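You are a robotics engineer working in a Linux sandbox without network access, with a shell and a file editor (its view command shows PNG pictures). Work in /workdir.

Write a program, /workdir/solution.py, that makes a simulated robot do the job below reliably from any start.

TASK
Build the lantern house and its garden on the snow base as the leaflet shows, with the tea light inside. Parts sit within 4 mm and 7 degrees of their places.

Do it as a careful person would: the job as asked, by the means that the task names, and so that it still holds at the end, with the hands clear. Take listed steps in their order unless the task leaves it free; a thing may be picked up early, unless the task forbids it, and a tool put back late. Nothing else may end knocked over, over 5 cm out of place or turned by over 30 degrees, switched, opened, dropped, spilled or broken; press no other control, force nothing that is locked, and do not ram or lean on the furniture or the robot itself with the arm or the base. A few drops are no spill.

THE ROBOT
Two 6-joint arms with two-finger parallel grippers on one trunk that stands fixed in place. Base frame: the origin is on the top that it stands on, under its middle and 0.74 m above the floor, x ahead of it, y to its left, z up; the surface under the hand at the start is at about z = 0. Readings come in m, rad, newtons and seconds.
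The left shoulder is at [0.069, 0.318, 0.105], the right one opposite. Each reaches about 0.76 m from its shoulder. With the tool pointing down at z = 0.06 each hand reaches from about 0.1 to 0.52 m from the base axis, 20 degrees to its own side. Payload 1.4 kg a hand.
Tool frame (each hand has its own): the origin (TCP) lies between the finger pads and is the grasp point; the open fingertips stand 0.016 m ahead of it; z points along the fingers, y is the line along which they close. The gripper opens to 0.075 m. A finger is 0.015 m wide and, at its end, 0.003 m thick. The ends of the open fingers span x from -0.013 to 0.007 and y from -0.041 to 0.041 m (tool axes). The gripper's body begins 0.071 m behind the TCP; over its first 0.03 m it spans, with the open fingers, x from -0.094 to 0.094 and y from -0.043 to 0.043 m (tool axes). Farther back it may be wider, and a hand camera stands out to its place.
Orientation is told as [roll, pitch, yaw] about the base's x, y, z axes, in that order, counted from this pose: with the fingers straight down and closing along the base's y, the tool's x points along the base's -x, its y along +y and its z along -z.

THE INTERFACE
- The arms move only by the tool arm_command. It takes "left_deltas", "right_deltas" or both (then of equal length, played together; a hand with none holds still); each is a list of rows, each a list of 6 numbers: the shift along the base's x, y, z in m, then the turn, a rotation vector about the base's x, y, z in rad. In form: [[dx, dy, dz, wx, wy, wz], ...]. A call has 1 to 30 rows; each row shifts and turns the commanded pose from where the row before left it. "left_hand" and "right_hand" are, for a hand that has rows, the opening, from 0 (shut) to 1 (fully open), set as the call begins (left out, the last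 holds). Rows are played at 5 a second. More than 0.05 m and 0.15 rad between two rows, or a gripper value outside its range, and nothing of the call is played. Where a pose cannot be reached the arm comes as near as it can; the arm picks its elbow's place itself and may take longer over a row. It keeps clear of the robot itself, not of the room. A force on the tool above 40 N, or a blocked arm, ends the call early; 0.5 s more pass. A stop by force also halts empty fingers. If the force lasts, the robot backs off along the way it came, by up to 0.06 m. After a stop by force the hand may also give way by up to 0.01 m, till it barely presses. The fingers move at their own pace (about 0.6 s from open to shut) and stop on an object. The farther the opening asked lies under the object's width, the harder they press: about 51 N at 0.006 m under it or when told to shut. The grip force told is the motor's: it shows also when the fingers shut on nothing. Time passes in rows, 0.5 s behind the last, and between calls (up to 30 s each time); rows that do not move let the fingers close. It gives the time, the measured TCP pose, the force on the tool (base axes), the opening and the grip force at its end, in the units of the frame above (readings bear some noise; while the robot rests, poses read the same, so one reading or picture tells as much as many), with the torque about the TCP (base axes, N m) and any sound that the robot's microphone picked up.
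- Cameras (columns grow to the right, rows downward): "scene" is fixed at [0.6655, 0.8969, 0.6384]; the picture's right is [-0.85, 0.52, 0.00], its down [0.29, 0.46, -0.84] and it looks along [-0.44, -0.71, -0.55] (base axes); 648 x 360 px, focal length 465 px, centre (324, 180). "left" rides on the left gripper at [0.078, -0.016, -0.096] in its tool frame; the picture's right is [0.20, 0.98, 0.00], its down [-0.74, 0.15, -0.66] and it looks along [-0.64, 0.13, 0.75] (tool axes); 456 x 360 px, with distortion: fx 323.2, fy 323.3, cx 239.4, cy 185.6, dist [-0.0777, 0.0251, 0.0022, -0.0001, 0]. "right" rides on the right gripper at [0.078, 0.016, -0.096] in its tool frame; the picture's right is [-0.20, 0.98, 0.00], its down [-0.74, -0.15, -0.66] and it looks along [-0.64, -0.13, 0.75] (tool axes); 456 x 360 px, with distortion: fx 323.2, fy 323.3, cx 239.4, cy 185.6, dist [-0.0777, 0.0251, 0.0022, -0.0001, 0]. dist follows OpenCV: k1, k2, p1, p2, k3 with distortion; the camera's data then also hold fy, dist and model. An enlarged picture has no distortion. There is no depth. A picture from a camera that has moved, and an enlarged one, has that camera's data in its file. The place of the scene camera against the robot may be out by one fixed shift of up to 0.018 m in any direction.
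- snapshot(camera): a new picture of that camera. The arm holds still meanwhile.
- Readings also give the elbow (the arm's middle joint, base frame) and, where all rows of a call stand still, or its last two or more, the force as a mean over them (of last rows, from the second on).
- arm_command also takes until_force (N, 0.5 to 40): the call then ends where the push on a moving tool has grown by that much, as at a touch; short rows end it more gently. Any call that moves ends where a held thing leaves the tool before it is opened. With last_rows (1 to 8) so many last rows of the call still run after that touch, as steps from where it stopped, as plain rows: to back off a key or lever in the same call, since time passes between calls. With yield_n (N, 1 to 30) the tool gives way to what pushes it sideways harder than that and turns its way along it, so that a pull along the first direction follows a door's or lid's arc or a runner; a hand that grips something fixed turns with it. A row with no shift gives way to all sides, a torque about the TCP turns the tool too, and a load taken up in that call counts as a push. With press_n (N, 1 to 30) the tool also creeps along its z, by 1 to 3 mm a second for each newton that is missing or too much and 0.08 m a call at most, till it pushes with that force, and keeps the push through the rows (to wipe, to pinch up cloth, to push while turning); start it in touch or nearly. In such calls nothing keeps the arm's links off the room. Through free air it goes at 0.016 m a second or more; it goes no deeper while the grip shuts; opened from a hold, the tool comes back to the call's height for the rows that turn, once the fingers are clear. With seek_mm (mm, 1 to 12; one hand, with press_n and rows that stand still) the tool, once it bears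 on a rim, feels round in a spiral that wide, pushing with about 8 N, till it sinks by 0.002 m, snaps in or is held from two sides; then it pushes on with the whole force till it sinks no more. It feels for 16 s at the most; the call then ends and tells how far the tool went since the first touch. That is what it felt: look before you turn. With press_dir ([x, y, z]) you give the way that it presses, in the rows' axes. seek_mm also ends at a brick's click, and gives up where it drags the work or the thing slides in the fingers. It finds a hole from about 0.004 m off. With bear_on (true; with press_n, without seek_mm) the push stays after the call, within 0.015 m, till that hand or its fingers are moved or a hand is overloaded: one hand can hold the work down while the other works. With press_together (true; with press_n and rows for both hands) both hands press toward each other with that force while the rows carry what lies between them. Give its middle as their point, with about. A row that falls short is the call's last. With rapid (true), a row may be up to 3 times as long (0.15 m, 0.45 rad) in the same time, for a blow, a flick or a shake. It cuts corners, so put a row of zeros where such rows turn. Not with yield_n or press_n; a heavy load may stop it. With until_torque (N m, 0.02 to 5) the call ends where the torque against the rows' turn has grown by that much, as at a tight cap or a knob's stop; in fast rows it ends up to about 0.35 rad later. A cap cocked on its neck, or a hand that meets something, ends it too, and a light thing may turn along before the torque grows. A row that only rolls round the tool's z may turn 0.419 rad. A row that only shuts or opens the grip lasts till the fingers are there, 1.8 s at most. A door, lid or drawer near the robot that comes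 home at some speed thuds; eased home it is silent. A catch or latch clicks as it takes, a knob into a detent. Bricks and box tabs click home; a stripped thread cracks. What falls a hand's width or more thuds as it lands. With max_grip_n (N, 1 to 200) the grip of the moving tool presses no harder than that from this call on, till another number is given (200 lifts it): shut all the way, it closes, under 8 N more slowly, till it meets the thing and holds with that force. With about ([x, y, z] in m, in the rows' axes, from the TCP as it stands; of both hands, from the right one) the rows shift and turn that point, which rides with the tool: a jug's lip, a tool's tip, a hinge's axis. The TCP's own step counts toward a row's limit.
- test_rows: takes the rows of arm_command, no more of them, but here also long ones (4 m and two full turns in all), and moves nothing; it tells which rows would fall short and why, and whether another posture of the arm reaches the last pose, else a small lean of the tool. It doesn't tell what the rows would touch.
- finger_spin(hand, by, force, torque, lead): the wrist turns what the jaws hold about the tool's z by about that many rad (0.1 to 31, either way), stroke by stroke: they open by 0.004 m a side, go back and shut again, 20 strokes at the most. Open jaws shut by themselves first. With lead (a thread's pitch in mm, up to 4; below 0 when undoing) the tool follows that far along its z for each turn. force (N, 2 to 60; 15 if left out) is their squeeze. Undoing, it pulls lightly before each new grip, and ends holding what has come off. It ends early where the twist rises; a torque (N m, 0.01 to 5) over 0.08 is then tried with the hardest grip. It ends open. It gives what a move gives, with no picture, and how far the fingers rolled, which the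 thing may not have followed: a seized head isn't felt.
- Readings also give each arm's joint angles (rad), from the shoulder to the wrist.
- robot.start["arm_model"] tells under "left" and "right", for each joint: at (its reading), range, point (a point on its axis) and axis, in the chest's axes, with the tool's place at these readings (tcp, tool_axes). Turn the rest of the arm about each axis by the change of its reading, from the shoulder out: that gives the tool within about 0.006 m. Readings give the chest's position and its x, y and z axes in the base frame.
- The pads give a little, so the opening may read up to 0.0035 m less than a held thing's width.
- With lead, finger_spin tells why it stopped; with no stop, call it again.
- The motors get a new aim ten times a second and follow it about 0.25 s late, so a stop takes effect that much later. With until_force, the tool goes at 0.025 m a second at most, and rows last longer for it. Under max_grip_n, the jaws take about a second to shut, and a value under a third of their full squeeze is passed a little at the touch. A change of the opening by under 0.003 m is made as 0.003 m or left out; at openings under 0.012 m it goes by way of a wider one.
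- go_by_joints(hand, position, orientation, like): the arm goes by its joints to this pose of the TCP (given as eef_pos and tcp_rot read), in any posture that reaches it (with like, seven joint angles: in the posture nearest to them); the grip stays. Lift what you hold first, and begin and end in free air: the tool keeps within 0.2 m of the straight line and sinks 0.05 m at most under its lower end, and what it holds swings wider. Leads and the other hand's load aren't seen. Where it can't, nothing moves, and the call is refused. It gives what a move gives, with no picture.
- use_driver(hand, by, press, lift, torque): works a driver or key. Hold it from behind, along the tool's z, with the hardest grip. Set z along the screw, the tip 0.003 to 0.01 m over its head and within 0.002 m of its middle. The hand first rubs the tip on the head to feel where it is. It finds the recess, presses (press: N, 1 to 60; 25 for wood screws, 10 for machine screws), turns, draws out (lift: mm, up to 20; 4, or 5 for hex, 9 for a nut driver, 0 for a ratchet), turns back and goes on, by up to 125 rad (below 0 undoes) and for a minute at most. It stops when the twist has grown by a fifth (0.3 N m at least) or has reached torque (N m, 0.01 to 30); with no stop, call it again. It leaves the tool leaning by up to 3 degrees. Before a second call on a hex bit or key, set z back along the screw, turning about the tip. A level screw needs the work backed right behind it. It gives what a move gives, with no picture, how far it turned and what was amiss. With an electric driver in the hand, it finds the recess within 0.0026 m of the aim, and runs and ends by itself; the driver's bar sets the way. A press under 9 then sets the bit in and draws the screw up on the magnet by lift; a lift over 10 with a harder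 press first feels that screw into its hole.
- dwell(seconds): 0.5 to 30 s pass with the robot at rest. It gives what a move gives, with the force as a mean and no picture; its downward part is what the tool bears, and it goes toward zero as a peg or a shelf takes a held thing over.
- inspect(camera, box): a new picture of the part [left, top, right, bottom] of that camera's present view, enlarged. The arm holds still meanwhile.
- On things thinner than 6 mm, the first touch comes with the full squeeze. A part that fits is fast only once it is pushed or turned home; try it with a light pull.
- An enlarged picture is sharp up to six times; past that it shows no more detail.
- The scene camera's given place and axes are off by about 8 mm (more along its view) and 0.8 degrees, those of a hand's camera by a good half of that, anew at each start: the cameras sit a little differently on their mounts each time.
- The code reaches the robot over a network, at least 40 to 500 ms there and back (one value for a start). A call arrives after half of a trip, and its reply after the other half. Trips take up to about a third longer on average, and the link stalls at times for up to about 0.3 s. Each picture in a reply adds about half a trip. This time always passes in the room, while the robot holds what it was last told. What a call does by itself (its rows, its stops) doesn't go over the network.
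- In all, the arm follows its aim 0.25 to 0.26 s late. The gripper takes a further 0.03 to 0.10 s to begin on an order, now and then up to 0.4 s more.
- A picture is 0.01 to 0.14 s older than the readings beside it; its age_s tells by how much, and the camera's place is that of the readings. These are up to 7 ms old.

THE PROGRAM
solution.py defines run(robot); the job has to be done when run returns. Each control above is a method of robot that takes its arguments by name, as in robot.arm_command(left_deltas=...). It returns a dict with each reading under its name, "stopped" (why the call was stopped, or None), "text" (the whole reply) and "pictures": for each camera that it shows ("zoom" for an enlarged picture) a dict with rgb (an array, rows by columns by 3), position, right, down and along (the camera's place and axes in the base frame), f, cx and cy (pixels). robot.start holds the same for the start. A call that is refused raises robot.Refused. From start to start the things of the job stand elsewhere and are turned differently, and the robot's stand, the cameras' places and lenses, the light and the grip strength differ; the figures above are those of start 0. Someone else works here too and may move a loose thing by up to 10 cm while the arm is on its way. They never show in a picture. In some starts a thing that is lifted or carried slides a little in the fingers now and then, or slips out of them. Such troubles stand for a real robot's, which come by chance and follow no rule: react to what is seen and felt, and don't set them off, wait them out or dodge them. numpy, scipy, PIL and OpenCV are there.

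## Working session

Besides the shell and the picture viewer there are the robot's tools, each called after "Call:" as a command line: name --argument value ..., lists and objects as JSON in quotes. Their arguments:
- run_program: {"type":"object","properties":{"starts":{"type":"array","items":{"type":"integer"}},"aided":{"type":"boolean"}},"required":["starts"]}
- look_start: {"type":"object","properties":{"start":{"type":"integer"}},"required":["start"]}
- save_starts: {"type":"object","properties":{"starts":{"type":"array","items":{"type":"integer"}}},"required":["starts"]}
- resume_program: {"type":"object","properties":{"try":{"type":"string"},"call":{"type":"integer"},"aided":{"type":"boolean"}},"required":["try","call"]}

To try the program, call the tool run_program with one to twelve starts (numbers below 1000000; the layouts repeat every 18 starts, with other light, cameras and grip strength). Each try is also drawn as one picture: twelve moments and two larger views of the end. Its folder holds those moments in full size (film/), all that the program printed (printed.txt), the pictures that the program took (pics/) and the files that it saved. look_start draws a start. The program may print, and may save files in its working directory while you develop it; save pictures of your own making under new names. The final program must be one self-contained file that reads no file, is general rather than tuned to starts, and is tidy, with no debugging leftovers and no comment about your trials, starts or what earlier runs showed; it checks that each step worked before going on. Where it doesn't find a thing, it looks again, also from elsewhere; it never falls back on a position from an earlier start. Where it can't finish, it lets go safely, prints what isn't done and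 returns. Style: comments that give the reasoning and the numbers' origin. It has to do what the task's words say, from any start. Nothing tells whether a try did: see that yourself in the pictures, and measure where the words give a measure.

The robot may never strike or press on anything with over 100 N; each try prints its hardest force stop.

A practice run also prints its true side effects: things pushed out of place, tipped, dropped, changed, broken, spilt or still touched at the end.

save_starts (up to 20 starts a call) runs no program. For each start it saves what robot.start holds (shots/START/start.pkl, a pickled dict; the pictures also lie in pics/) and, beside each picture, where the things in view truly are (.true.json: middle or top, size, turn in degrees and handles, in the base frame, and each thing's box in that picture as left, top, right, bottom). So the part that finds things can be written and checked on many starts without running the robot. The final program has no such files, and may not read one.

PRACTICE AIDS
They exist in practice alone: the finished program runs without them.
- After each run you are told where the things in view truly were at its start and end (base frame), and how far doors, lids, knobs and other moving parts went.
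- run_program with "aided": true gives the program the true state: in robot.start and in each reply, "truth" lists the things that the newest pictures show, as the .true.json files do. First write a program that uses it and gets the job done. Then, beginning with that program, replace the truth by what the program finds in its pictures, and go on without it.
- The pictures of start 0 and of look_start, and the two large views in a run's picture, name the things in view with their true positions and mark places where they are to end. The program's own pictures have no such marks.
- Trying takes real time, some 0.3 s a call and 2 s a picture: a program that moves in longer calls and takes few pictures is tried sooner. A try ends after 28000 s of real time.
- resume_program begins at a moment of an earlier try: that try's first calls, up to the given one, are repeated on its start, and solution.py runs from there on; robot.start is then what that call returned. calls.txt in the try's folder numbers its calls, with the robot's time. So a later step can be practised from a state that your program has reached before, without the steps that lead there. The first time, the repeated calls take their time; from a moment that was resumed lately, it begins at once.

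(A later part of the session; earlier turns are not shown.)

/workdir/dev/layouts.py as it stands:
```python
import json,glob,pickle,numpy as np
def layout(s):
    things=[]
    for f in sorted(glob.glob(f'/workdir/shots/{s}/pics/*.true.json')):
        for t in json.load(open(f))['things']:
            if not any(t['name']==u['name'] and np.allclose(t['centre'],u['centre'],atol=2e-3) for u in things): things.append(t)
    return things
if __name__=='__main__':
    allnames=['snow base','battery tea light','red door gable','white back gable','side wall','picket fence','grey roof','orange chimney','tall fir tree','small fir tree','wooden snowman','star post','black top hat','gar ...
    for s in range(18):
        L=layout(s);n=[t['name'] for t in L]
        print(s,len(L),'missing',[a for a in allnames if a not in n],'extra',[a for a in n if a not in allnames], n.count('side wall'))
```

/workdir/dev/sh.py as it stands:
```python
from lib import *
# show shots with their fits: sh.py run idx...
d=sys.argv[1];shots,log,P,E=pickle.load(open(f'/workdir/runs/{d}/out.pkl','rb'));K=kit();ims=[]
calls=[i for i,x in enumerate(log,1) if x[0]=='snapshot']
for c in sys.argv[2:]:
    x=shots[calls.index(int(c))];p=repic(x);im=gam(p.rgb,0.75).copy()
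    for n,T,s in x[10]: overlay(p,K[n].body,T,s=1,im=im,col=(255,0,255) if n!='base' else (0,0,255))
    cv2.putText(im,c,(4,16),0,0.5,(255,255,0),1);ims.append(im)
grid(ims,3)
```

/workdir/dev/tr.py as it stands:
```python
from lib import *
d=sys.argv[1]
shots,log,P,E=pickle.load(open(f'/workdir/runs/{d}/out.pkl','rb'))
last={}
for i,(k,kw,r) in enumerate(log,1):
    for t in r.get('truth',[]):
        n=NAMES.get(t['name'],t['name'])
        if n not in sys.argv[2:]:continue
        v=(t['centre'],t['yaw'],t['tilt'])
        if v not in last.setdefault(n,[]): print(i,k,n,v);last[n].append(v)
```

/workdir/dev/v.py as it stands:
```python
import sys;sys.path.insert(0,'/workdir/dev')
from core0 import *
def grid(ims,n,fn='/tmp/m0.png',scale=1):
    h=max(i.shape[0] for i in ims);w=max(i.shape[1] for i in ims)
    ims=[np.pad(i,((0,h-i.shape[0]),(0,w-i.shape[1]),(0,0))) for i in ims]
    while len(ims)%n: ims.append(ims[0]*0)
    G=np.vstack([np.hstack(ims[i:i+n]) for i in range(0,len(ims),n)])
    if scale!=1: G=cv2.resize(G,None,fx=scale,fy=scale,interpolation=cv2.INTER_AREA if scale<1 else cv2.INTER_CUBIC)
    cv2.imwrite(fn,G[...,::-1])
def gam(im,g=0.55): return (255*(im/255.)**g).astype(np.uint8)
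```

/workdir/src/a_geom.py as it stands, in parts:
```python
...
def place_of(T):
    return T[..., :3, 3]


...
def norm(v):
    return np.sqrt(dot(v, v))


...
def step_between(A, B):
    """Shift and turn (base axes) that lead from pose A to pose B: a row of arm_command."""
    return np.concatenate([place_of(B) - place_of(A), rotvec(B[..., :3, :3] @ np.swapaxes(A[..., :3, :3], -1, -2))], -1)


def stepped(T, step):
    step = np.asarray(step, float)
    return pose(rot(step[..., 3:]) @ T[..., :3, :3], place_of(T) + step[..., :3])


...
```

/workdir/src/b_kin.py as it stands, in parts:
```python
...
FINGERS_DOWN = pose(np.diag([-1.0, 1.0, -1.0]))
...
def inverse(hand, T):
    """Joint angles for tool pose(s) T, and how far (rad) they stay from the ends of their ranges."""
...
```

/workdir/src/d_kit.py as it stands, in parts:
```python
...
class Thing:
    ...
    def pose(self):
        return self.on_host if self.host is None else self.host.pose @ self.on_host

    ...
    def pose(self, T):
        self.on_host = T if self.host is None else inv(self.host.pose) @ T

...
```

```bash
cd /workdir/dev && cat > jl.py <<'E'
from lib import *
d=sys.argv[1];h=sys.argv[2];a,b=int(sys.argv[3]),int(sys.argv[4])
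shots,log,P,E=pickle.load(open(f'/workdir/runs/{d}/out.pkl','rb'))
M=pickle.load(open(f'/workdir/runs/{d}/marks.pkl','rb'));m=min(M.values(),key=lambda m:m['n'])
def rd(r): return pose(Rotation.from_euler('xyz',r[h+'_tcp_rot']).as_matrix(),r[h+'_eef_pos'])@FINGERS_DOWN
C=[x for x in m['arms'] if x['hand']==h][0]['command']
for i,(k,kw,r) in enumerate(log,1):
    if h+'_deltas' not in kw or i<=m['n']: continue
    for row in kw[h+'_deltas']: C=stepped(C,row)
    qc,qr=inverse(h,C)[0],inverse(h,rd(r))[0]
    f=lambda x:' '.join(f'{v*1e3:5.0f}' for v in x)
    if a<=i<=b: print(f'{i:3d} {len(kw[h+"_deltas"]):2d} q',f(qr),'| lag',f(qc-qr),'| mm',f(place_of(C)-place_of(rd(r))),'| F',r[h+'_wrist_force'])
E
python jl.py 023_start1 right 175 262; python jl.py 023_start1 right 464 480
```

```text
175 26 q   526   436  1293  1100  1100   863 | lag    -2     8   -16    12     7    -0 | mm     2    -1     0 | F [-1.0, -1.2, 0.3]
177  1 q   526   436  1293  1100  1100   863 | lag    -2     8   -16    12     7    -0 | mm     2    -1     0 | F [-0.1, 0.1, 0.3]
178 19 q   755   690   880  1182  1168  -678 | lag    -1     3    -9     7     0    -6 | mm     1    -1     1 | F [0.0, -1.4, 0.1]
180  8 q   796   730   967  1036  1180  -644 | lag    -3     8    -8     7     0    -7 | mm     1    -1    -2 | F [0.6, 0.4, 0.9]
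181  8 q   798   751   960  1036  1184  -643 | lag    -3    -9     2     1    -3    -6 | mm     1    -1     4 | F [0.2, -0.1, 0.0]
182  8 q   797   736   976  1026  1184  -647 | lag    -3    -0   -13    12    -5    -6 | mm     1    -1     4 | F [-0.6, -0.5, 0.0]
183  4 q   797   734   978  1024  1185  -647 | lag    -4     1   -15    14    -6    -6 | mm     1    -1     4 | F [0.3, 0.8, -0.4]
184  6 q   797   759   817  1158  1184  -648 | lag    -3     6   -16    13    -6    -5 | mm     1    -1     1 | F [-1.7, -1.4, -0.8]
185 15 q   370   113  1740  1136  1049 -1185 | lag   -12   -10    -0     3   -13   -16 | mm     1    -2     4 | F [1.3, 0.9, -0.2]
187  4 q   354    63  1852  1051  1006 -1204 | lag    -9    -4    -8    13    -9   -12 | mm     0    -2     4 | F [2.4, 0.7, 0.9]
188  8 q   353    60  1855  1050  1002 -1204 | lag    -8    -2   -12    14    -4   -12 | mm     1    -2     4 | F [-0.1, 0.8, -0.2]
189  8 q   348    61  1846  1062  1000 -1210 | lag    -9    -3   -11    12    -6   -14 | mm     1    -2     4 | F [0.2, -0.6, -0.2]
190  8 q   345    57  1844  1065   999 -1220 | lag    -7    -1   -10    11    -7    -8 | mm     1    -1     3 | F [-0.2, -0.4, 0.1]
192 18 q   360    71  1867  1038  1027 -1208 | lag    -9    -0   -12    12    -7    -9 | mm     2    -1     3 | F [0.2, 0.0, -0.4]
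193  9 q   358    75  1877  1024  1028 -1205 | lag    -8    -0     1     1    -8   -13 | mm     1    -1     0 | F [0.7, 0.4, 1.6]
195  2 q   363    73  1879  1022  1031 -1199 | lag    -5     2    -2     4    -2    -6 | mm     1    -1    -0 | F [0.8, 0.0, 2.0]
196  3 q   365    72  1880  1020  1031 -1198 | lag    -6     3    -3     5    -3    -8 | mm     1    -1     0 | F [1.0, -0.5, 1.5]
197  8 q   288    63  1738  1227  1025 -1285 | lag    -7    -8   -12    14    -6    -9 | mm     0    -1     6 | F [-0.4, 0.2, 0.2]
199 29 q   284   128  1403  1387  1610   991 | lag    -8     4   -18    12     4    -4 | mm     1    -3     3 | F [-0.4, -0.6, -0.4]
201  1 q   279   128  1403  1387  1608   990 | lag    -3     4   -17    12     7    -3 | mm     1    -2     3 | F [-0.2, -0.5, -0.8]
202 11 q   245   386  1349  1152  1619   352 | lag    -7     1    -7    -2    -1   -15 | mm     3    -3     2 | F [-0.7, -0.3, -0.5]
204  8 q   240   437  1453   990  1620   347 | lag    -7     0     3    -2    -2   -14 | mm     0    -3    -1 | F [0.7, 0.6, 0.2]
205  8 q   237   445  1466   975  1622   338 | lag    -5    -4    -5     5    -5    -6 | mm     1    -1     3 | F [-0.4, 0.0, 0.2]
206  8 q   233   439  1466   978  1615   332 | lag    -5    -2    -9     5    -1    -4 | mm     2    -1     3 | F [-0.6, 0.3, -0.9]
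207  8 q   232   444  1454   988  1616   334 | lag    -4    -7    -0    -3    -1    -6 | mm     1    -2     3 | F [-0.9, -0.2, -0.1]
208  4 q   232   443  1455   985  1616   334 | lag    -4    -5    -2    -0    -1    -6 | mm     1    -1     3 | F [-0.6, 0.0, 0.3]
209  5 q   232   443  1370  1076  1616   333 | lag    -4    -8   -15    10    -0    -5 | mm     2    -1     7 | F [-0.7, -1.1, -0.9]
210 14 q   586    -7  1609  1316  1655   539 | lag    -3     4    -8     2     5    -3 | mm     2    -1     1 | F [-0.2, 0.0, 0.2]
212  4 q   588    -7  1680  1253  1662   550 | lag    -4   -11    -0    -3     3    -8 | mm     1    -2     3 | F [1.4, 1.2, -0.1]
213  8 q   589   -12  1687  1248  1664   549 | lag    -5    -6    -7     2    -0    -7 | mm     1    -1     4 | F [0.6, 0.5, -0.8]
214  8 q   589   -15  1684  1247  1664   546 | lag    -8    -7    -9     4     0    -9 | mm     2    -2     4 | F [0.7, 0.6, -0.8]
215  8 q   584   -22  1684  1247  1661   542 | lag    -6    -3   -12     6     4    -8 | mm     2    -2     4 | F [-0.1, -1.0, -1.2]
217 18 q   584   -24  1730  1205  1665   540 | lag    -7    -6    -8     3    -1    -7 | mm     2    -2     4 | F [-0.1, -0.4, -0.2]
218  9 q   582   -36  1745  1191  1665   535 | lag    -6     3     0    -3    -0    -3 | mm     2    -1    -1 | F [0.0, -0.6, 1.3]
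220  2 q   587   -36  1745  1192  1666   539 | lag    -3    -0     2    -2    -1    -3 | mm     0    -1    -0 | F [1.0, -0.3, 0.0]
221  3 q   591   -37  1750  1188  1667   539 | lag    -7     1    -4     2    -2    -2 | mm     1    -1     1 | F [1.0, 0.6, 0.9]
222  8 q   618  -106  1632  1311  1672   571 | lag    -8    -5    -6     2    -1    -9 | mm     1    -2     3 | F [0.0, 1.0, 0.4]
224 13 q  1340  -197  1986  1411  1358  1178 | lag     1   -14     5    14     2     5 | mm    -1    -4     2 | F [1.7, 0.4, 0.5]
226  1 q  1342  -200  1990  1411  1359  1189 | lag    -1   -11     1    14    -0    -5 | mm    -1    -4     2 | F [0.8, 1.5, 0.6]
227 13 q  1608  -657  2439   962  1868   714 | lag     2    -9    -2    12     7    -1 | mm     1    -2     2 | F [0.6, 0.3, 0.2]
229 14 q  1576  -678  2218  1339  1789  1772 | lag     2    -4   -11    17     1     7 | mm    -0    -2     3 | F [0.5, 0.0, -0.9]
231  1 q  1575  -679  2218  1339  1788  1771 | lag     3    -3   -11    18     2     8 | mm    -0    -2     3 | F [0.3, 0.3, -0.4]
232 15 q  1586  -649  2432   956  1862   703 | lag    -2    -6    -2     7     5   -11 | mm     2    -2     1 | F [-0.8, -0.1, 0.0]
234  8 q  1491  -534  2546   705  1830   612 | lag    -5   -11     6     3    -7   -12 | mm     0    -2    -0 | F [-1.0, 0.3, 1.5]
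235  8 q  1483  -519  2558   685  1819   604 | lag    -2   -20    -0    10     3    -7 | mm     1    -1     3 | F [-0.6, -0.4, -0.5]
236  8 q  1482  -535  2559   688  1822   596 | lag    -1   -17    -2    14     1    -5 | mm     0    -2     3 | F [0.6, 0.1, -0.4]
237  4 q  1482  -535  2559   688  1822   597 | lag    -2   -17    -2    13     1    -6 | mm     1    -2     3 | F [-0.5, -0.8, 0.2]
238  6 q  1483  -544  2449   815  1822   599 | lag    -3   -26    -2    14     1    -8 | mm     1    -2     4 | F [0.0, 0.2, -0.4]
239 16 q   573  -227  1719  1129  1526    40 | lag   -11    -1   -12     9    -6   -17 | mm     1    -3     3 | F [0.1, -0.7, -0.7]
241  4 q   575  -207  1735  1125  1516    32 | lag   -13    -1     0     3   -11   -15 | mm     1    -3    -0 | F [-0.4, 0.5, 0.0]
242  8 q   572  -207  1743  1121  1510    30 | lag   -10    -1    -8     7    -4   -13 | mm     1    -2     2 | F [0.0, -0.4, -1.3]
243  8 q   564  -206  1738  1128  1509    19 | lag   -10    -2    -8     5    -7   -11 | mm     1    -2     3 | F [0.0, 0.7, -0.1]
244  8 q   563  -208  1735  1126  1507    18 | lag   -10    -2    -7     7    -8   -11 | mm     1    -2     2 | F [-0.7, -0.3, -0.7]
246 18 q   570  -225  1777  1086  1510    20 | lag   -12     5     3     6    -8   -11 | mm     0    -3    -3 | F [0.4, 0.4, 3.0]
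247 20 q   565  -226  1777  1089  1503    18 | lag    -8     3     6     5    -2   -10 | mm    -0    -3    -3 | F [-0.2, -0.4, 2.7]
248 20 q   565  -233  1782  1092  1507    17 | lag    -9     5     4     2    -6   -10 | mm     0    -2    -3 | F [-0.6, -0.3, 1.8]
249 20 q   568  -239  1789  1085  1507    20 | lag    -7    13    -4     9    -3    -7 | mm     1    -2    -3 | F [-0.2, -0.3, 2.5]
250 20 q   561  -229  1779  1089  1507    13 | lag    -8     7     2     4    -8    -9 | mm     0    -2    -3 | F [-0.7, 0.0, 2.6]
251 20 q   575  -231  1781  1092  1513    24 | lag    -8     7     3     2    -7    -7 | mm     1    -1    -3 | F [0.1, -0.4, 3.2]
252  3 q   568  -212  1744  1124  1511    20 | lag    -9    -0   -15    12    -8    -9 | mm     1    -1     4 | F [-0.8, -0.2, -1.9]
253  8 q   564  -211  1740  1126  1505    17 | lag    -5    -1   -11    10    -2    -7 | mm     0    -1     3 | F [-0.4, 0.0, -0.3]
255 18 q   557  -227  1781  1081  1504    13 | lag    -3     6     1     7    -2    -4 | mm    -1    -1    -2 | F [0.1, 0.1, 3.2]
256 20 q   562  -239  1788  1086  1505    21 | lag    -5     7     2     5    -2    -9 | mm     0    -2    -3 | F [0.0, -0.3, 3.5]
257 20 q   553  -242  1791  1084  1498    10 | lag    -4    13    -4     7     1    -7 | mm     1    -1    -3 | F [-0.8, -0.5, 2.9]
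258 20 q   569  -226  1779  1084  1508    23 | lag    -5     9     1     4    -2    -5 | mm     1    -1    -3 | F [0.5, -0.5, 2.7]
259 21 q   549  -236  1787  1085  1496     4 | lag    -3    12    -3     4     3    -2 | mm     1    -1    -3 | F [-0.1, -0.2, 3.2]
260 20 q   572  -234  1785  1085  1510    29 | lag    -4    10    -1     4    -1    -8 | mm     1    -1    -3 | F [-0.4, -0.2, 3.0]
261  3 q   560  -216  1746  1118  1507    21 | lag    -4     8   -20    13    -4   -10 | mm     1    -0     3 | F [-0.8, 0.5, -1.0]
262  8 q   558  -212  1741  1123  1503    17 | lag    -1     4   -14     8     1    -6 | mm     1    -0     3 | F [-0.9, 0.3, 0.4]
464  3 q   543  -199  1734  1103  1489     4 | lag    31    47   -89    36    19    24 | mm     5    11    12 | F [-0.1, -0.4, 0.6]
465  8 q   550  -190  1725  1112  1498    13 | lag    24    39   -80    27    11    15 | mm     5    10    13 | F [-0.6, -0.3, -0.7]
466  8 q   542  -192  1730  1104  1487     5 | lag    28    40   -84    30    14    19 | mm     5    11    13 | F [0.4, 0.5, -0.5]
468 18 q   545  -192  1775  1060  1490     8 | lag    25    38   -81    29    10    15 | mm     5    11    13 | F [0.3, -0.7, 0.4]
469  9 q   542  -207  1811  1026  1485     5 | lag    27    44   -75    30    15    17 | mm     5    10    10 | F [0.1, 0.4, 1.1]
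471  5 q   518  -252  1861   979  1455    -6 | lag    24    46   -50    47    29    10 | mm     0     3    -0 | F [0.5, 1.3, 5.8]
472  3 q   517  -240  1885   994  1465    -8 | lag    24    34   -74    32    19    12 | mm     5     8    12 | F [-1.1, 0.5, -0.3]
473  9 q   463  -335  1805  1139  1430   -48 | lag    35    38   -88    32    15    24 | mm     4    11    16 | F [-0.3, 0.1, -0.4]
475 14 q   153  -261  1752  1385  1116   646 | lag    48    30   -78    19    14    52 | mm     5    11    14 | F [-0.3, 0.6, 0.1]
477  7 q   -46  -322  1906  1261   989   656 | lag    57     8   -54    -3    18    68 | mm     5    12    13 | F [0.0, 0.2, 0.6]
479  1 q   -46  -322  1906  1260   989   656 | lag    57     8   -54    -3    18    68 | mm     5    12    13 | F [1.1, -0.3, 0.2]
480 14 q   588  -242  1733  1197  1650   284 | lag    29    46   -90    34    16    13 | mm     5    11    14 | F [-0.2, 0.0, -1.1]
```

```bash
cd /workdir/dev && python jl.py 023_start1 right 262 464 | awk '{print $1,$2,$(NF-7),$(NF-6),$(NF-5)}' | tr '\n' ';' | cut -c1-3000; echo; python - <<'E'
import pickle,collections,re
shots,log,P,E=pickle.load(open('/workdir/runs/023_start1/out.pkl','rb'))
c=collections.defaultdict(list)
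for i,(k,kw,r) in enumerate(log,1):
    if k=='arm_command':
        for l in r['text'].splitlines():
            if not l.startswith(('left_','right_','time','chest')): c[re.sub(r'[-\d.]+','#',l)[:150]].append(i)
for k,v in c.items(): print(k,len(v),v[:8])
E
```

```text
262 8 1 -0 3;263 8 1 -1 3;265 18 1 -1 -3;266 20 2 -1 -2;267 20 1 -1 4;268 9 1 -2 0;270 7 2 -1 3;271 18 1 -1 -3;272 20 1 -1 -3;273 21 2 -0 -3;274 3 2 0 5;275 8 1 -1 4;276 8 2 -1 4;277 8 2 -1 4;279 18 1 -0 -1;280 21 2 -0 -1;281 21 2 0 -1;282 21 1 0 -1;283 20 2 -0 -1;284 20 2 0 -1;285 4 3 0 5;286 3 2 0 4;288 4 2 0 4;289 8 2 0 4;290 8 2 0 4;291 8 2 0 4;293 18 1 1 -2;294 20 1 0 -2;295 20 1 0 -1;296 20 2 1 -2;297 20 1 1 -2;298 21 1 1 -2;299 3 2 2 4;300 8 2 1 4;301 8 1 1 4;303 18 2 1 -1;304 20 1 2 -1;305 20 1 2 -1;306 20 1 2 -1;307 20 1 2 -1;308 20 1 3 -1;309 3 2 3 5;310 8 2 2 5;311 8 2 2 5;313 18 2 3 -1;314 20 2 2 -1;315 21 1 3 -1;316 20 1 3 -1;317 21 2 2 -1;318 21 2 2 -1;319 3 3 3 6;320 8 3 3 5;321 8 2 3 6;323 19 2 3 0;324 20 2 3 -0;325 20 2 4 0;326 21 2 4 0;327 21 2 3 -0;328 20 2 4 0;329 4 3 3 7;330 3 3 3 6;332 4 3 3 5;333 8 3 3 5;334 8 2 3 7;335 8 3 3 7;336 8 3 3 6;338 18 2 4 1;339 20 2 3 1;340 20 2 4 1;341 20 2 4 1;342 20 2 4 1;343 20 2 4 1;344 3 2 4 7;345 8 2 4 7;347 18 2 4 1;348 20 2 4 1;349 20 2 4 1;350 21 2 4 1;351 20 2 5 1;352 20 2 4 1;353 3 4 4 7;354 8 3 4 7;355 8 2 5 7;357 18 2 5 2;358 21 1 5 2;359 21 3 4 1;360 20 3 5 1;361 21 3 5 1;362 20 3 6 1;363 3 3 5 9;364 8 3 4 8;365 8 4 6 9;366 8 3 6 8;368 19 3 5 3;369 20 3 5 3;370 20 3 5 3;371 20 3 6 3;372 21 3 6 3;373 20 3 6 3;374 4 3 7 9;375 3 4 6 10;377 4 4 7 10;379 4 4 7 9;381 4 3 6 5;382 8 2 6 5;383 8 3 5 8;384 8 4 6 10;385 8 3 6 9;387 18 3 6 3;388 20 3 6 3;389 20 4 6 3;390 20 3 6 3;391 20 3 6 3;392 20 3 7 3;393 3 4 7 10;394 8 4 7 10;395 8 4 7 10;397 18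 3 7 10;398 9 3 7 6;400 7 3 7 10;401 18 2 7 4;402 20 3 7 4;403 20 2 7 4;404 20 3 6 4;405 21 3 7 4;406 3 2 8 10;407 8 3 7 10;409 18 3 7 4;410 20 2 7 4;411 20 2 8 4;412 20 3 8 4;413 21 3 7 4;414 21 3 7 4;415 3 4 7 12;416 8 4 8 11;417 8 4 8 11;419 18 3 8 5;420 21 3 8 5;421 20 3 8 5;422 20 3 8 5;423 21 4 9 5;424 20 3 9 5;425 4 4 10 11;426 3 5 9 12;428 4 5 10 11;430 4 5 10 10;432 4 3 9 5;433 8 3 9 5;434 8 3 9 9;435 8 5 9 11;436 8 4 8 11;438 18 4 8 5;439 20 4 9 5;440 20 4 9 5;441 20 4 9 5;442 21 4 10 5;443 20 4 9 5;444 3 4 10 12;445 8 4 9 12;446 8 5 9 12;448 18 5 9 5;449 20 5 9 6;450 20 4 10 6;451 21 4 10 6;452 20 5 10 6;453 21 4 10 6;454 3 5 11 13;455 8 5 10 13;456 8 5 10 12;458 18 5 10 7;459 20 4 10 7;460 21 5 10 7;461 20 6 10 7;462 20 6 10 7;463 21 5 11 7;464 3 5 11 12;

right joints allow a turn about the tool's z of: [#, #] 258 [175, 177, 178, 180, 181, 182, 183, 184]
```

```bash
cd /workdir/dev && cat > /tmp/h.py <<'E'
import sys;sys.path.insert(0,'/workdir/dev')
from lib import *
d='023_start1';h='right'
shots,log,P,E=pickle.load(open(f'/workdir/runs/{d}/out.pkl','rb'))
M=pickle.load(open(f'/workdir/runs/{d}/marks.pkl','rb'));m=min(M.values(),key=lambda m:m['n'])
def rd(r): return pose(Rotation.from_euler('xyz',r[h+'_tcp_rot']).as_matrix(),r[h+'_eef_pos'])@FINGERS_DOWN
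def test(name,f):
    C=[x for x in m['arms'] if x['hand']==h][0]['command'];out=[]
    for i,(k,kw,r) in enumerate(log,1):
        if h+'_deltas' not in kw or i<=m['n']: continue
        for row in f(np.array(kw[h+'_deltas'])): C=stepped(C,row)
        if i in(244,291,336,385,436,466): out.append((step_between(rd(r),C)*1e3).round(0).astype(int).tolist())
    print(name,out)
test('raw',lambda x:x)
for n in(3,4,5): test('round%d'%n,lambda x:x.round(n))
for t in(1e-5,1e-4,2e-4,5e-4):
    test('dead%g'%t,lambda x:np.c_[x[:,:3]*(norm(x[:,:3])>t)[:,None],x[:,3:]])
print(log[465][2]['text'])
print(np.array(log[457][1]['right_deltas'])*1e3)
E
python /tmp/h.py
```

```text
raw [[1, -2, 2, 3, -2, 3], [2, 0, 4, 1, -5, 1], [3, 3, 6, 4, -7, 1], [3, 6, 9, 3, -1, 5], [4, 8, 11, -5, -6, 2], [5, 11, 13, 3, -12, 5]]
round3 [[8, 9, 2, 2, 2, 14], [9, 27, -18, 17, -4, -13], [16, 46, -40, 43, -13, -31], [18, 68, -62, 61, -10, -47], [26, 90, -81, 74, -29, -74], [37, 105, -98, 114, -50, -63]]
round4 [[1, -1, 2, 3, -3, 3], [2, -2, 3, -1, -5, 1], [1, -1, 2, 3, -4, 1], [1, -1, 3, 2, 2, 6], [1, -2, 3, -8, -3, 2], [1, -1, 3, -2, -8, 4]]
round5 [[1, -2, 2, 3, -2, 3], [2, 0, 4, 2, -5, 1], [3, 2, 6, 5, -7, 1], [3, 4, 9, 5, -1, 4], [5, 6, 11, -4, -6, 2], [6, 9, 12, 5, -11, 4]]
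dead1e-05 [[1, -2, 2, 3, -2, 3], [2, 0, 4, 1, -5, 1], [3, 3, 6, 4, -7, 1], [3, 6, 9, 3, -1, 5], [4, 8, 11, -5, -6, 2], [5, 11, 13, 3, -12, 5]]
dead0.0001 [[1, -2, 2, 3, -2, 3], [2, 0, 4, 1, -5, 1], [2, 3, 6, 4, -7, 1], [3, 6, 9, 3, -1, 5], [4, 8, 11, -5, -6, 2], [5, 11, 13, 3, -12, 5]]
dead0.0002 [[0, -2, 2, 3, -2, 3], [0, -2, 4, 1, -5, 1], [-1, -2, 6, 4, -7, 1], [-2, -2, 9, 3, -1, 5], [-2, -2, 10, -5, -6, 2], [-2, -1, 12, 3, -12, 5]]
dead0.0005 [[1, -2, 2, 3, -2, 3], [1, 1, 4, 1, -5, 1], [0, 5, 5, 4, -7, 1], [-1, 9, 8, 3, -1, 5], [-1, 12, 10, -5, -6, 2], [-1, 15, 11, 3, -12, 5]]
time: 1444.2
left_eef_pos: [0.2929, 0.3016, 0.7166]
left_tcp_rot: [-3.117, -0.906, 3.116]
left_wrist_force: [-0.2, -0.3, 0.7]
left_moment: [0.0, -0.01, 0.03]
left_finger_gap: 0.0751
left_finger_force: 0.1
left_joint angles: [-0.021, -0.267, 0.0, 0.775, 0.4, 1.559, 0.028]
left_elbow: [0.0101, 0.2991, 0.36]
right_eef_pos: [0.3, -0.139, 0.2007]
right_tcp_rot: [0.087, -0.499, 0.536]
right_wrist_force: [0.4, 0.5, -0.5]
right_moment: [0.0, 0.0, -0.04]
right_finger_gap: 0.0192
right_finger_force: 53.2
right_joint angles: [0.541, -0.194, 0.0, 1.731, 1.103, 1.485, 0.005]
right_elbow: [0.034, -0.3161, 0.3641]
right joints allow a turn about the tool's z of: [2.094, -2.094]
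chest position: [-0.0002, -0.0002, 0.1049]
chest axes: [[1.0, 0.0, 0.0], [0.0, 1.0, 0.0], [0.0, 0.0, 1.0]]
[[  1.7694   1.6067   0.2636  14.8809   3.5567   8.1821]
 [  0.2796   1.0995  -0.0476 -22.2676   7.4071 -15.2435]
 [ -0.6896  -0.4685  -0.0661   9.0701 -15.3933  11.5505]
 [  0.5194  -0.0412   0.0832   1.5353  11.2565  -7.1572]
 [ -0.1528   0.1004  -0.0304  -2.3745  -3.2428   2.3604]
 [ -0.0036   0.0044  -1.568    0.0067  -0.0106   0.0001]
 [ -0.0036   0.0044  -1.5681   0.0065  -0.0104   0.0001]
 [ -0.0036   0.0044  -1.5682   0.0063  -0.0101   0.0001]
 [ -0.0036   0.0044  -1.5682   0.0062  -0.0099   0.0001]
 [ -0.0036   0.0044  -1.5683   0.006   -0.0096   0.0001]
 [ -0.4925  -0.2714  -1.6246   5.2846 -10.8764   7.107 ]
 [  1.1147   0.128   -1.4092  -1.3317  24.3996 -15.1562]
 [ -0.9344   0.5964  -0.1846 -14.1846 -19.7759  14.9714]
 [  0.2253  -0.8704   0.0954  20.0725   4.4698 -12.3818]
 [  0.3752   0.6212   0.0208 -14.4819   8.1259  10.1421]
 [ -0.4831  -0.1617  -0.0694   4.2621 -10.1929  -6.7656]
 [  0.1875  -0.0333   0.0348   0.4463   3.8844   2.2745]
 [  0.       0.       0.       0.       0.       0.    ]]
```

```bash
cd /workdir/dev && python tr.py 023_start1 roof 'red gable' 'white gable' base chimney | cut -c1-100 | awk '$3!="chimney" || $1<250 || $1>465' | head -70; python sh.py 023_start1 200 203 211 216 219 223 240 245 470
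```

```text
175 arm_command base ([0.281, -0.147, 0.01], -85.0, 0)
175 arm_command red gable ([0.254, -0.144, 0.07], -85.0, 0)
175 arm_command white gable ([0.393, 0.097, 0.066], -90.0, 0)
175 arm_command roof ([0.455, -0.2, 0.04], 87.0, 0)
175 arm_command chimney ([0.102, -0.104, 0.021], -180.0, 0)
183 arm_command white gable ([0.393, 0.097, 0.066], -90.0, 1)
184 arm_command white gable ([0.393, 0.097, 0.096], -90.0, 1)
185 arm_command white gable ([0.344, -0.134, 0.093], -85.0, 1)
187 arm_command white gable ([0.337, -0.134, 0.081], -85.0, 2)
188 arm_command white gable ([0.337, -0.134, 0.082], -85.0, 2)
189 arm_command white gable ([0.337, -0.135, 0.084], -85.0, 2)
190 arm_command white gable ([0.338, -0.136, 0.085], -84.0, 3)
192 arm_command white gable ([0.337, -0.137, 0.074], -84.0, 1)
193 arm_command white gable ([0.337, -0.137, 0.071], -85.0, 1)
196 arm_command white gable ([0.338, -0.136, 0.07], -85.0, 0)
208 arm_command roof ([0.455, -0.201, 0.04], 87.0, 0)
209 arm_command roof ([0.455, -0.201, 0.061], 87.0, 0)
210 arm_command roof ([0.293, -0.139, 0.139], 96.0, 1)
212 arm_command roof ([0.294, -0.139, 0.121], 95.0, 1)
213 arm_command roof ([0.293, -0.139, 0.121], 95.0, 1)
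214 arm_command roof ([0.295, -0.139, 0.122], 95.0, 0)
215 arm_command roof ([0.295, -0.14, 0.124], 95.0, 0)
217 arm_command roof ([0.296, -0.14, 0.113], 95.0, 0)
218 arm_command roof ([0.295, -0.14, 0.113], 96.0, 0)
220 arm_command roof ([0.295, -0.14, 0.113], 95.0, 0)
221 arm_command white gable ([0.338, -0.137, 0.07], -85.0, 0)
237 arm_command chimney ([0.102, -0.104, 0.021], -180.0, 1)
238 arm_command chimney ([0.102, -0.103, 0.049], -180.0, 1)
239 arm_command chimney ([0.293, -0.141, 0.189], 164.0, 1)
241 arm_command chimney ([0.292, -0.14, 0.179], 165.0, 1)
242 arm_command chimney ([0.292, -0.14, 0.177], 165.0, 1)
243 arm_command chimney ([0.293, -0.142, 0.178], 165.0, 1)
244 arm_command chimney ([0.293, -0.142, 0.179], 165.0, 1)
246 arm_command white gable ([0.338, -0.136, 0.07], -85.0, 1)
246 arm_command chimney ([0.294, -0.14, 0.173], 165.0, 0)
247 arm_command red gable ([0.255, -0.144, 0.07], -85.0, 1)
247 arm_command white gable ([0.339, -0.136, 0.07], -85.0, 1)
247 arm_command roof ([0.297, -0.14, 0.113], 95.0, 0)
247 arm_command chimney ([0.293, -0.141, 0.173], 165.0, 0)
248 arm_command chimney ([0.292, -0.143, 0.173], 165.0, 0)
249 arm_command roof ([0.298, -0.14, 0.113], 95.0, 0)
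249 arm_command chimney ([0.291, -0.142, 0.173], 166.0, 0)
251 arm_command roof ([0.299, -0.14, 0.113], 95.0, 0)
258 arm_command white gable ([0.339, -0.136, 0.07], -85.0, 2)
258 arm_command roof ([0.3, -0.14, 0.113], 95.0, 0)
259 arm_command white gable ([0.34, -0.136, 0.07], -85.0, 2)
260 arm_command roof ([0.301, -0.14, 0.113], 95.0, 0)
261 arm_command red gable ([0.254, -0.144, 0.07], -85.0, 1)
266 arm_command white gable ([0.34, -0.136, 0.07], -85.0, 3)
272 arm_command roof ([0.302, -0.139, 0.113], 95.0, 0)
273 arm_command white gable ([0.341, -0.136, 0.07], -85.0, 3)
281 arm_command white gable ([0.341, -0.136, 0.07], -85.0, 4)
281 arm_command roof ([0.303, -0.139, 0.113], 95.0, 0)
295 arm_command red gable ([0.255, -0.144, 0.07], -85.0, 0)
314 arm_command white gable ([0.342, -0.136, 0.07], -85.0, 4)
314 arm_command roof ([0.304, -0.139, 0.113], 95.0, 0)
349 arm_command base ([0.281, -0.146, 0.01], -85.0, 0)
353 arm_command red gable ([0.253, -0.144, 0.07], -85.0, 1)
393 arm_command red gable ([0.252, -0.144, 0.07], -85.0, 2)
397 arm_command red gable ([0.251, -0.144, 0.07], -85.0, 3)
397 arm_command roof ([0.301, -0.139, 0.113], 95.0, 0)
404 arm_command red gable ([0.253, -0.144, 0.07], -85.0, 2)
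422 arm_command red gable ([0.252, -0.144, 0.07], -85.0, 3)
451 arm_command white gable ([0.342, -0.136, 0.07], -85.0, 5)
466 arm_command chimney ([0.301, -0.141, 0.178], 169.0, 3)
468 arm_command chimney ([0.303, -0.139, 0.167], 169.0, 3)
469 arm_command chimney ([0.304, -0.139, 0.162], 170.0, 2)
471 arm_command chimney ([0.304, -0.14, 0.162], 170.0, 1)
472 arm_command chimney ([0.303, -0.139, 0.162], 170.0, 0)
473 arm_command chimney ([0.302, -0.14, 0.162], 173.0, 0)
```

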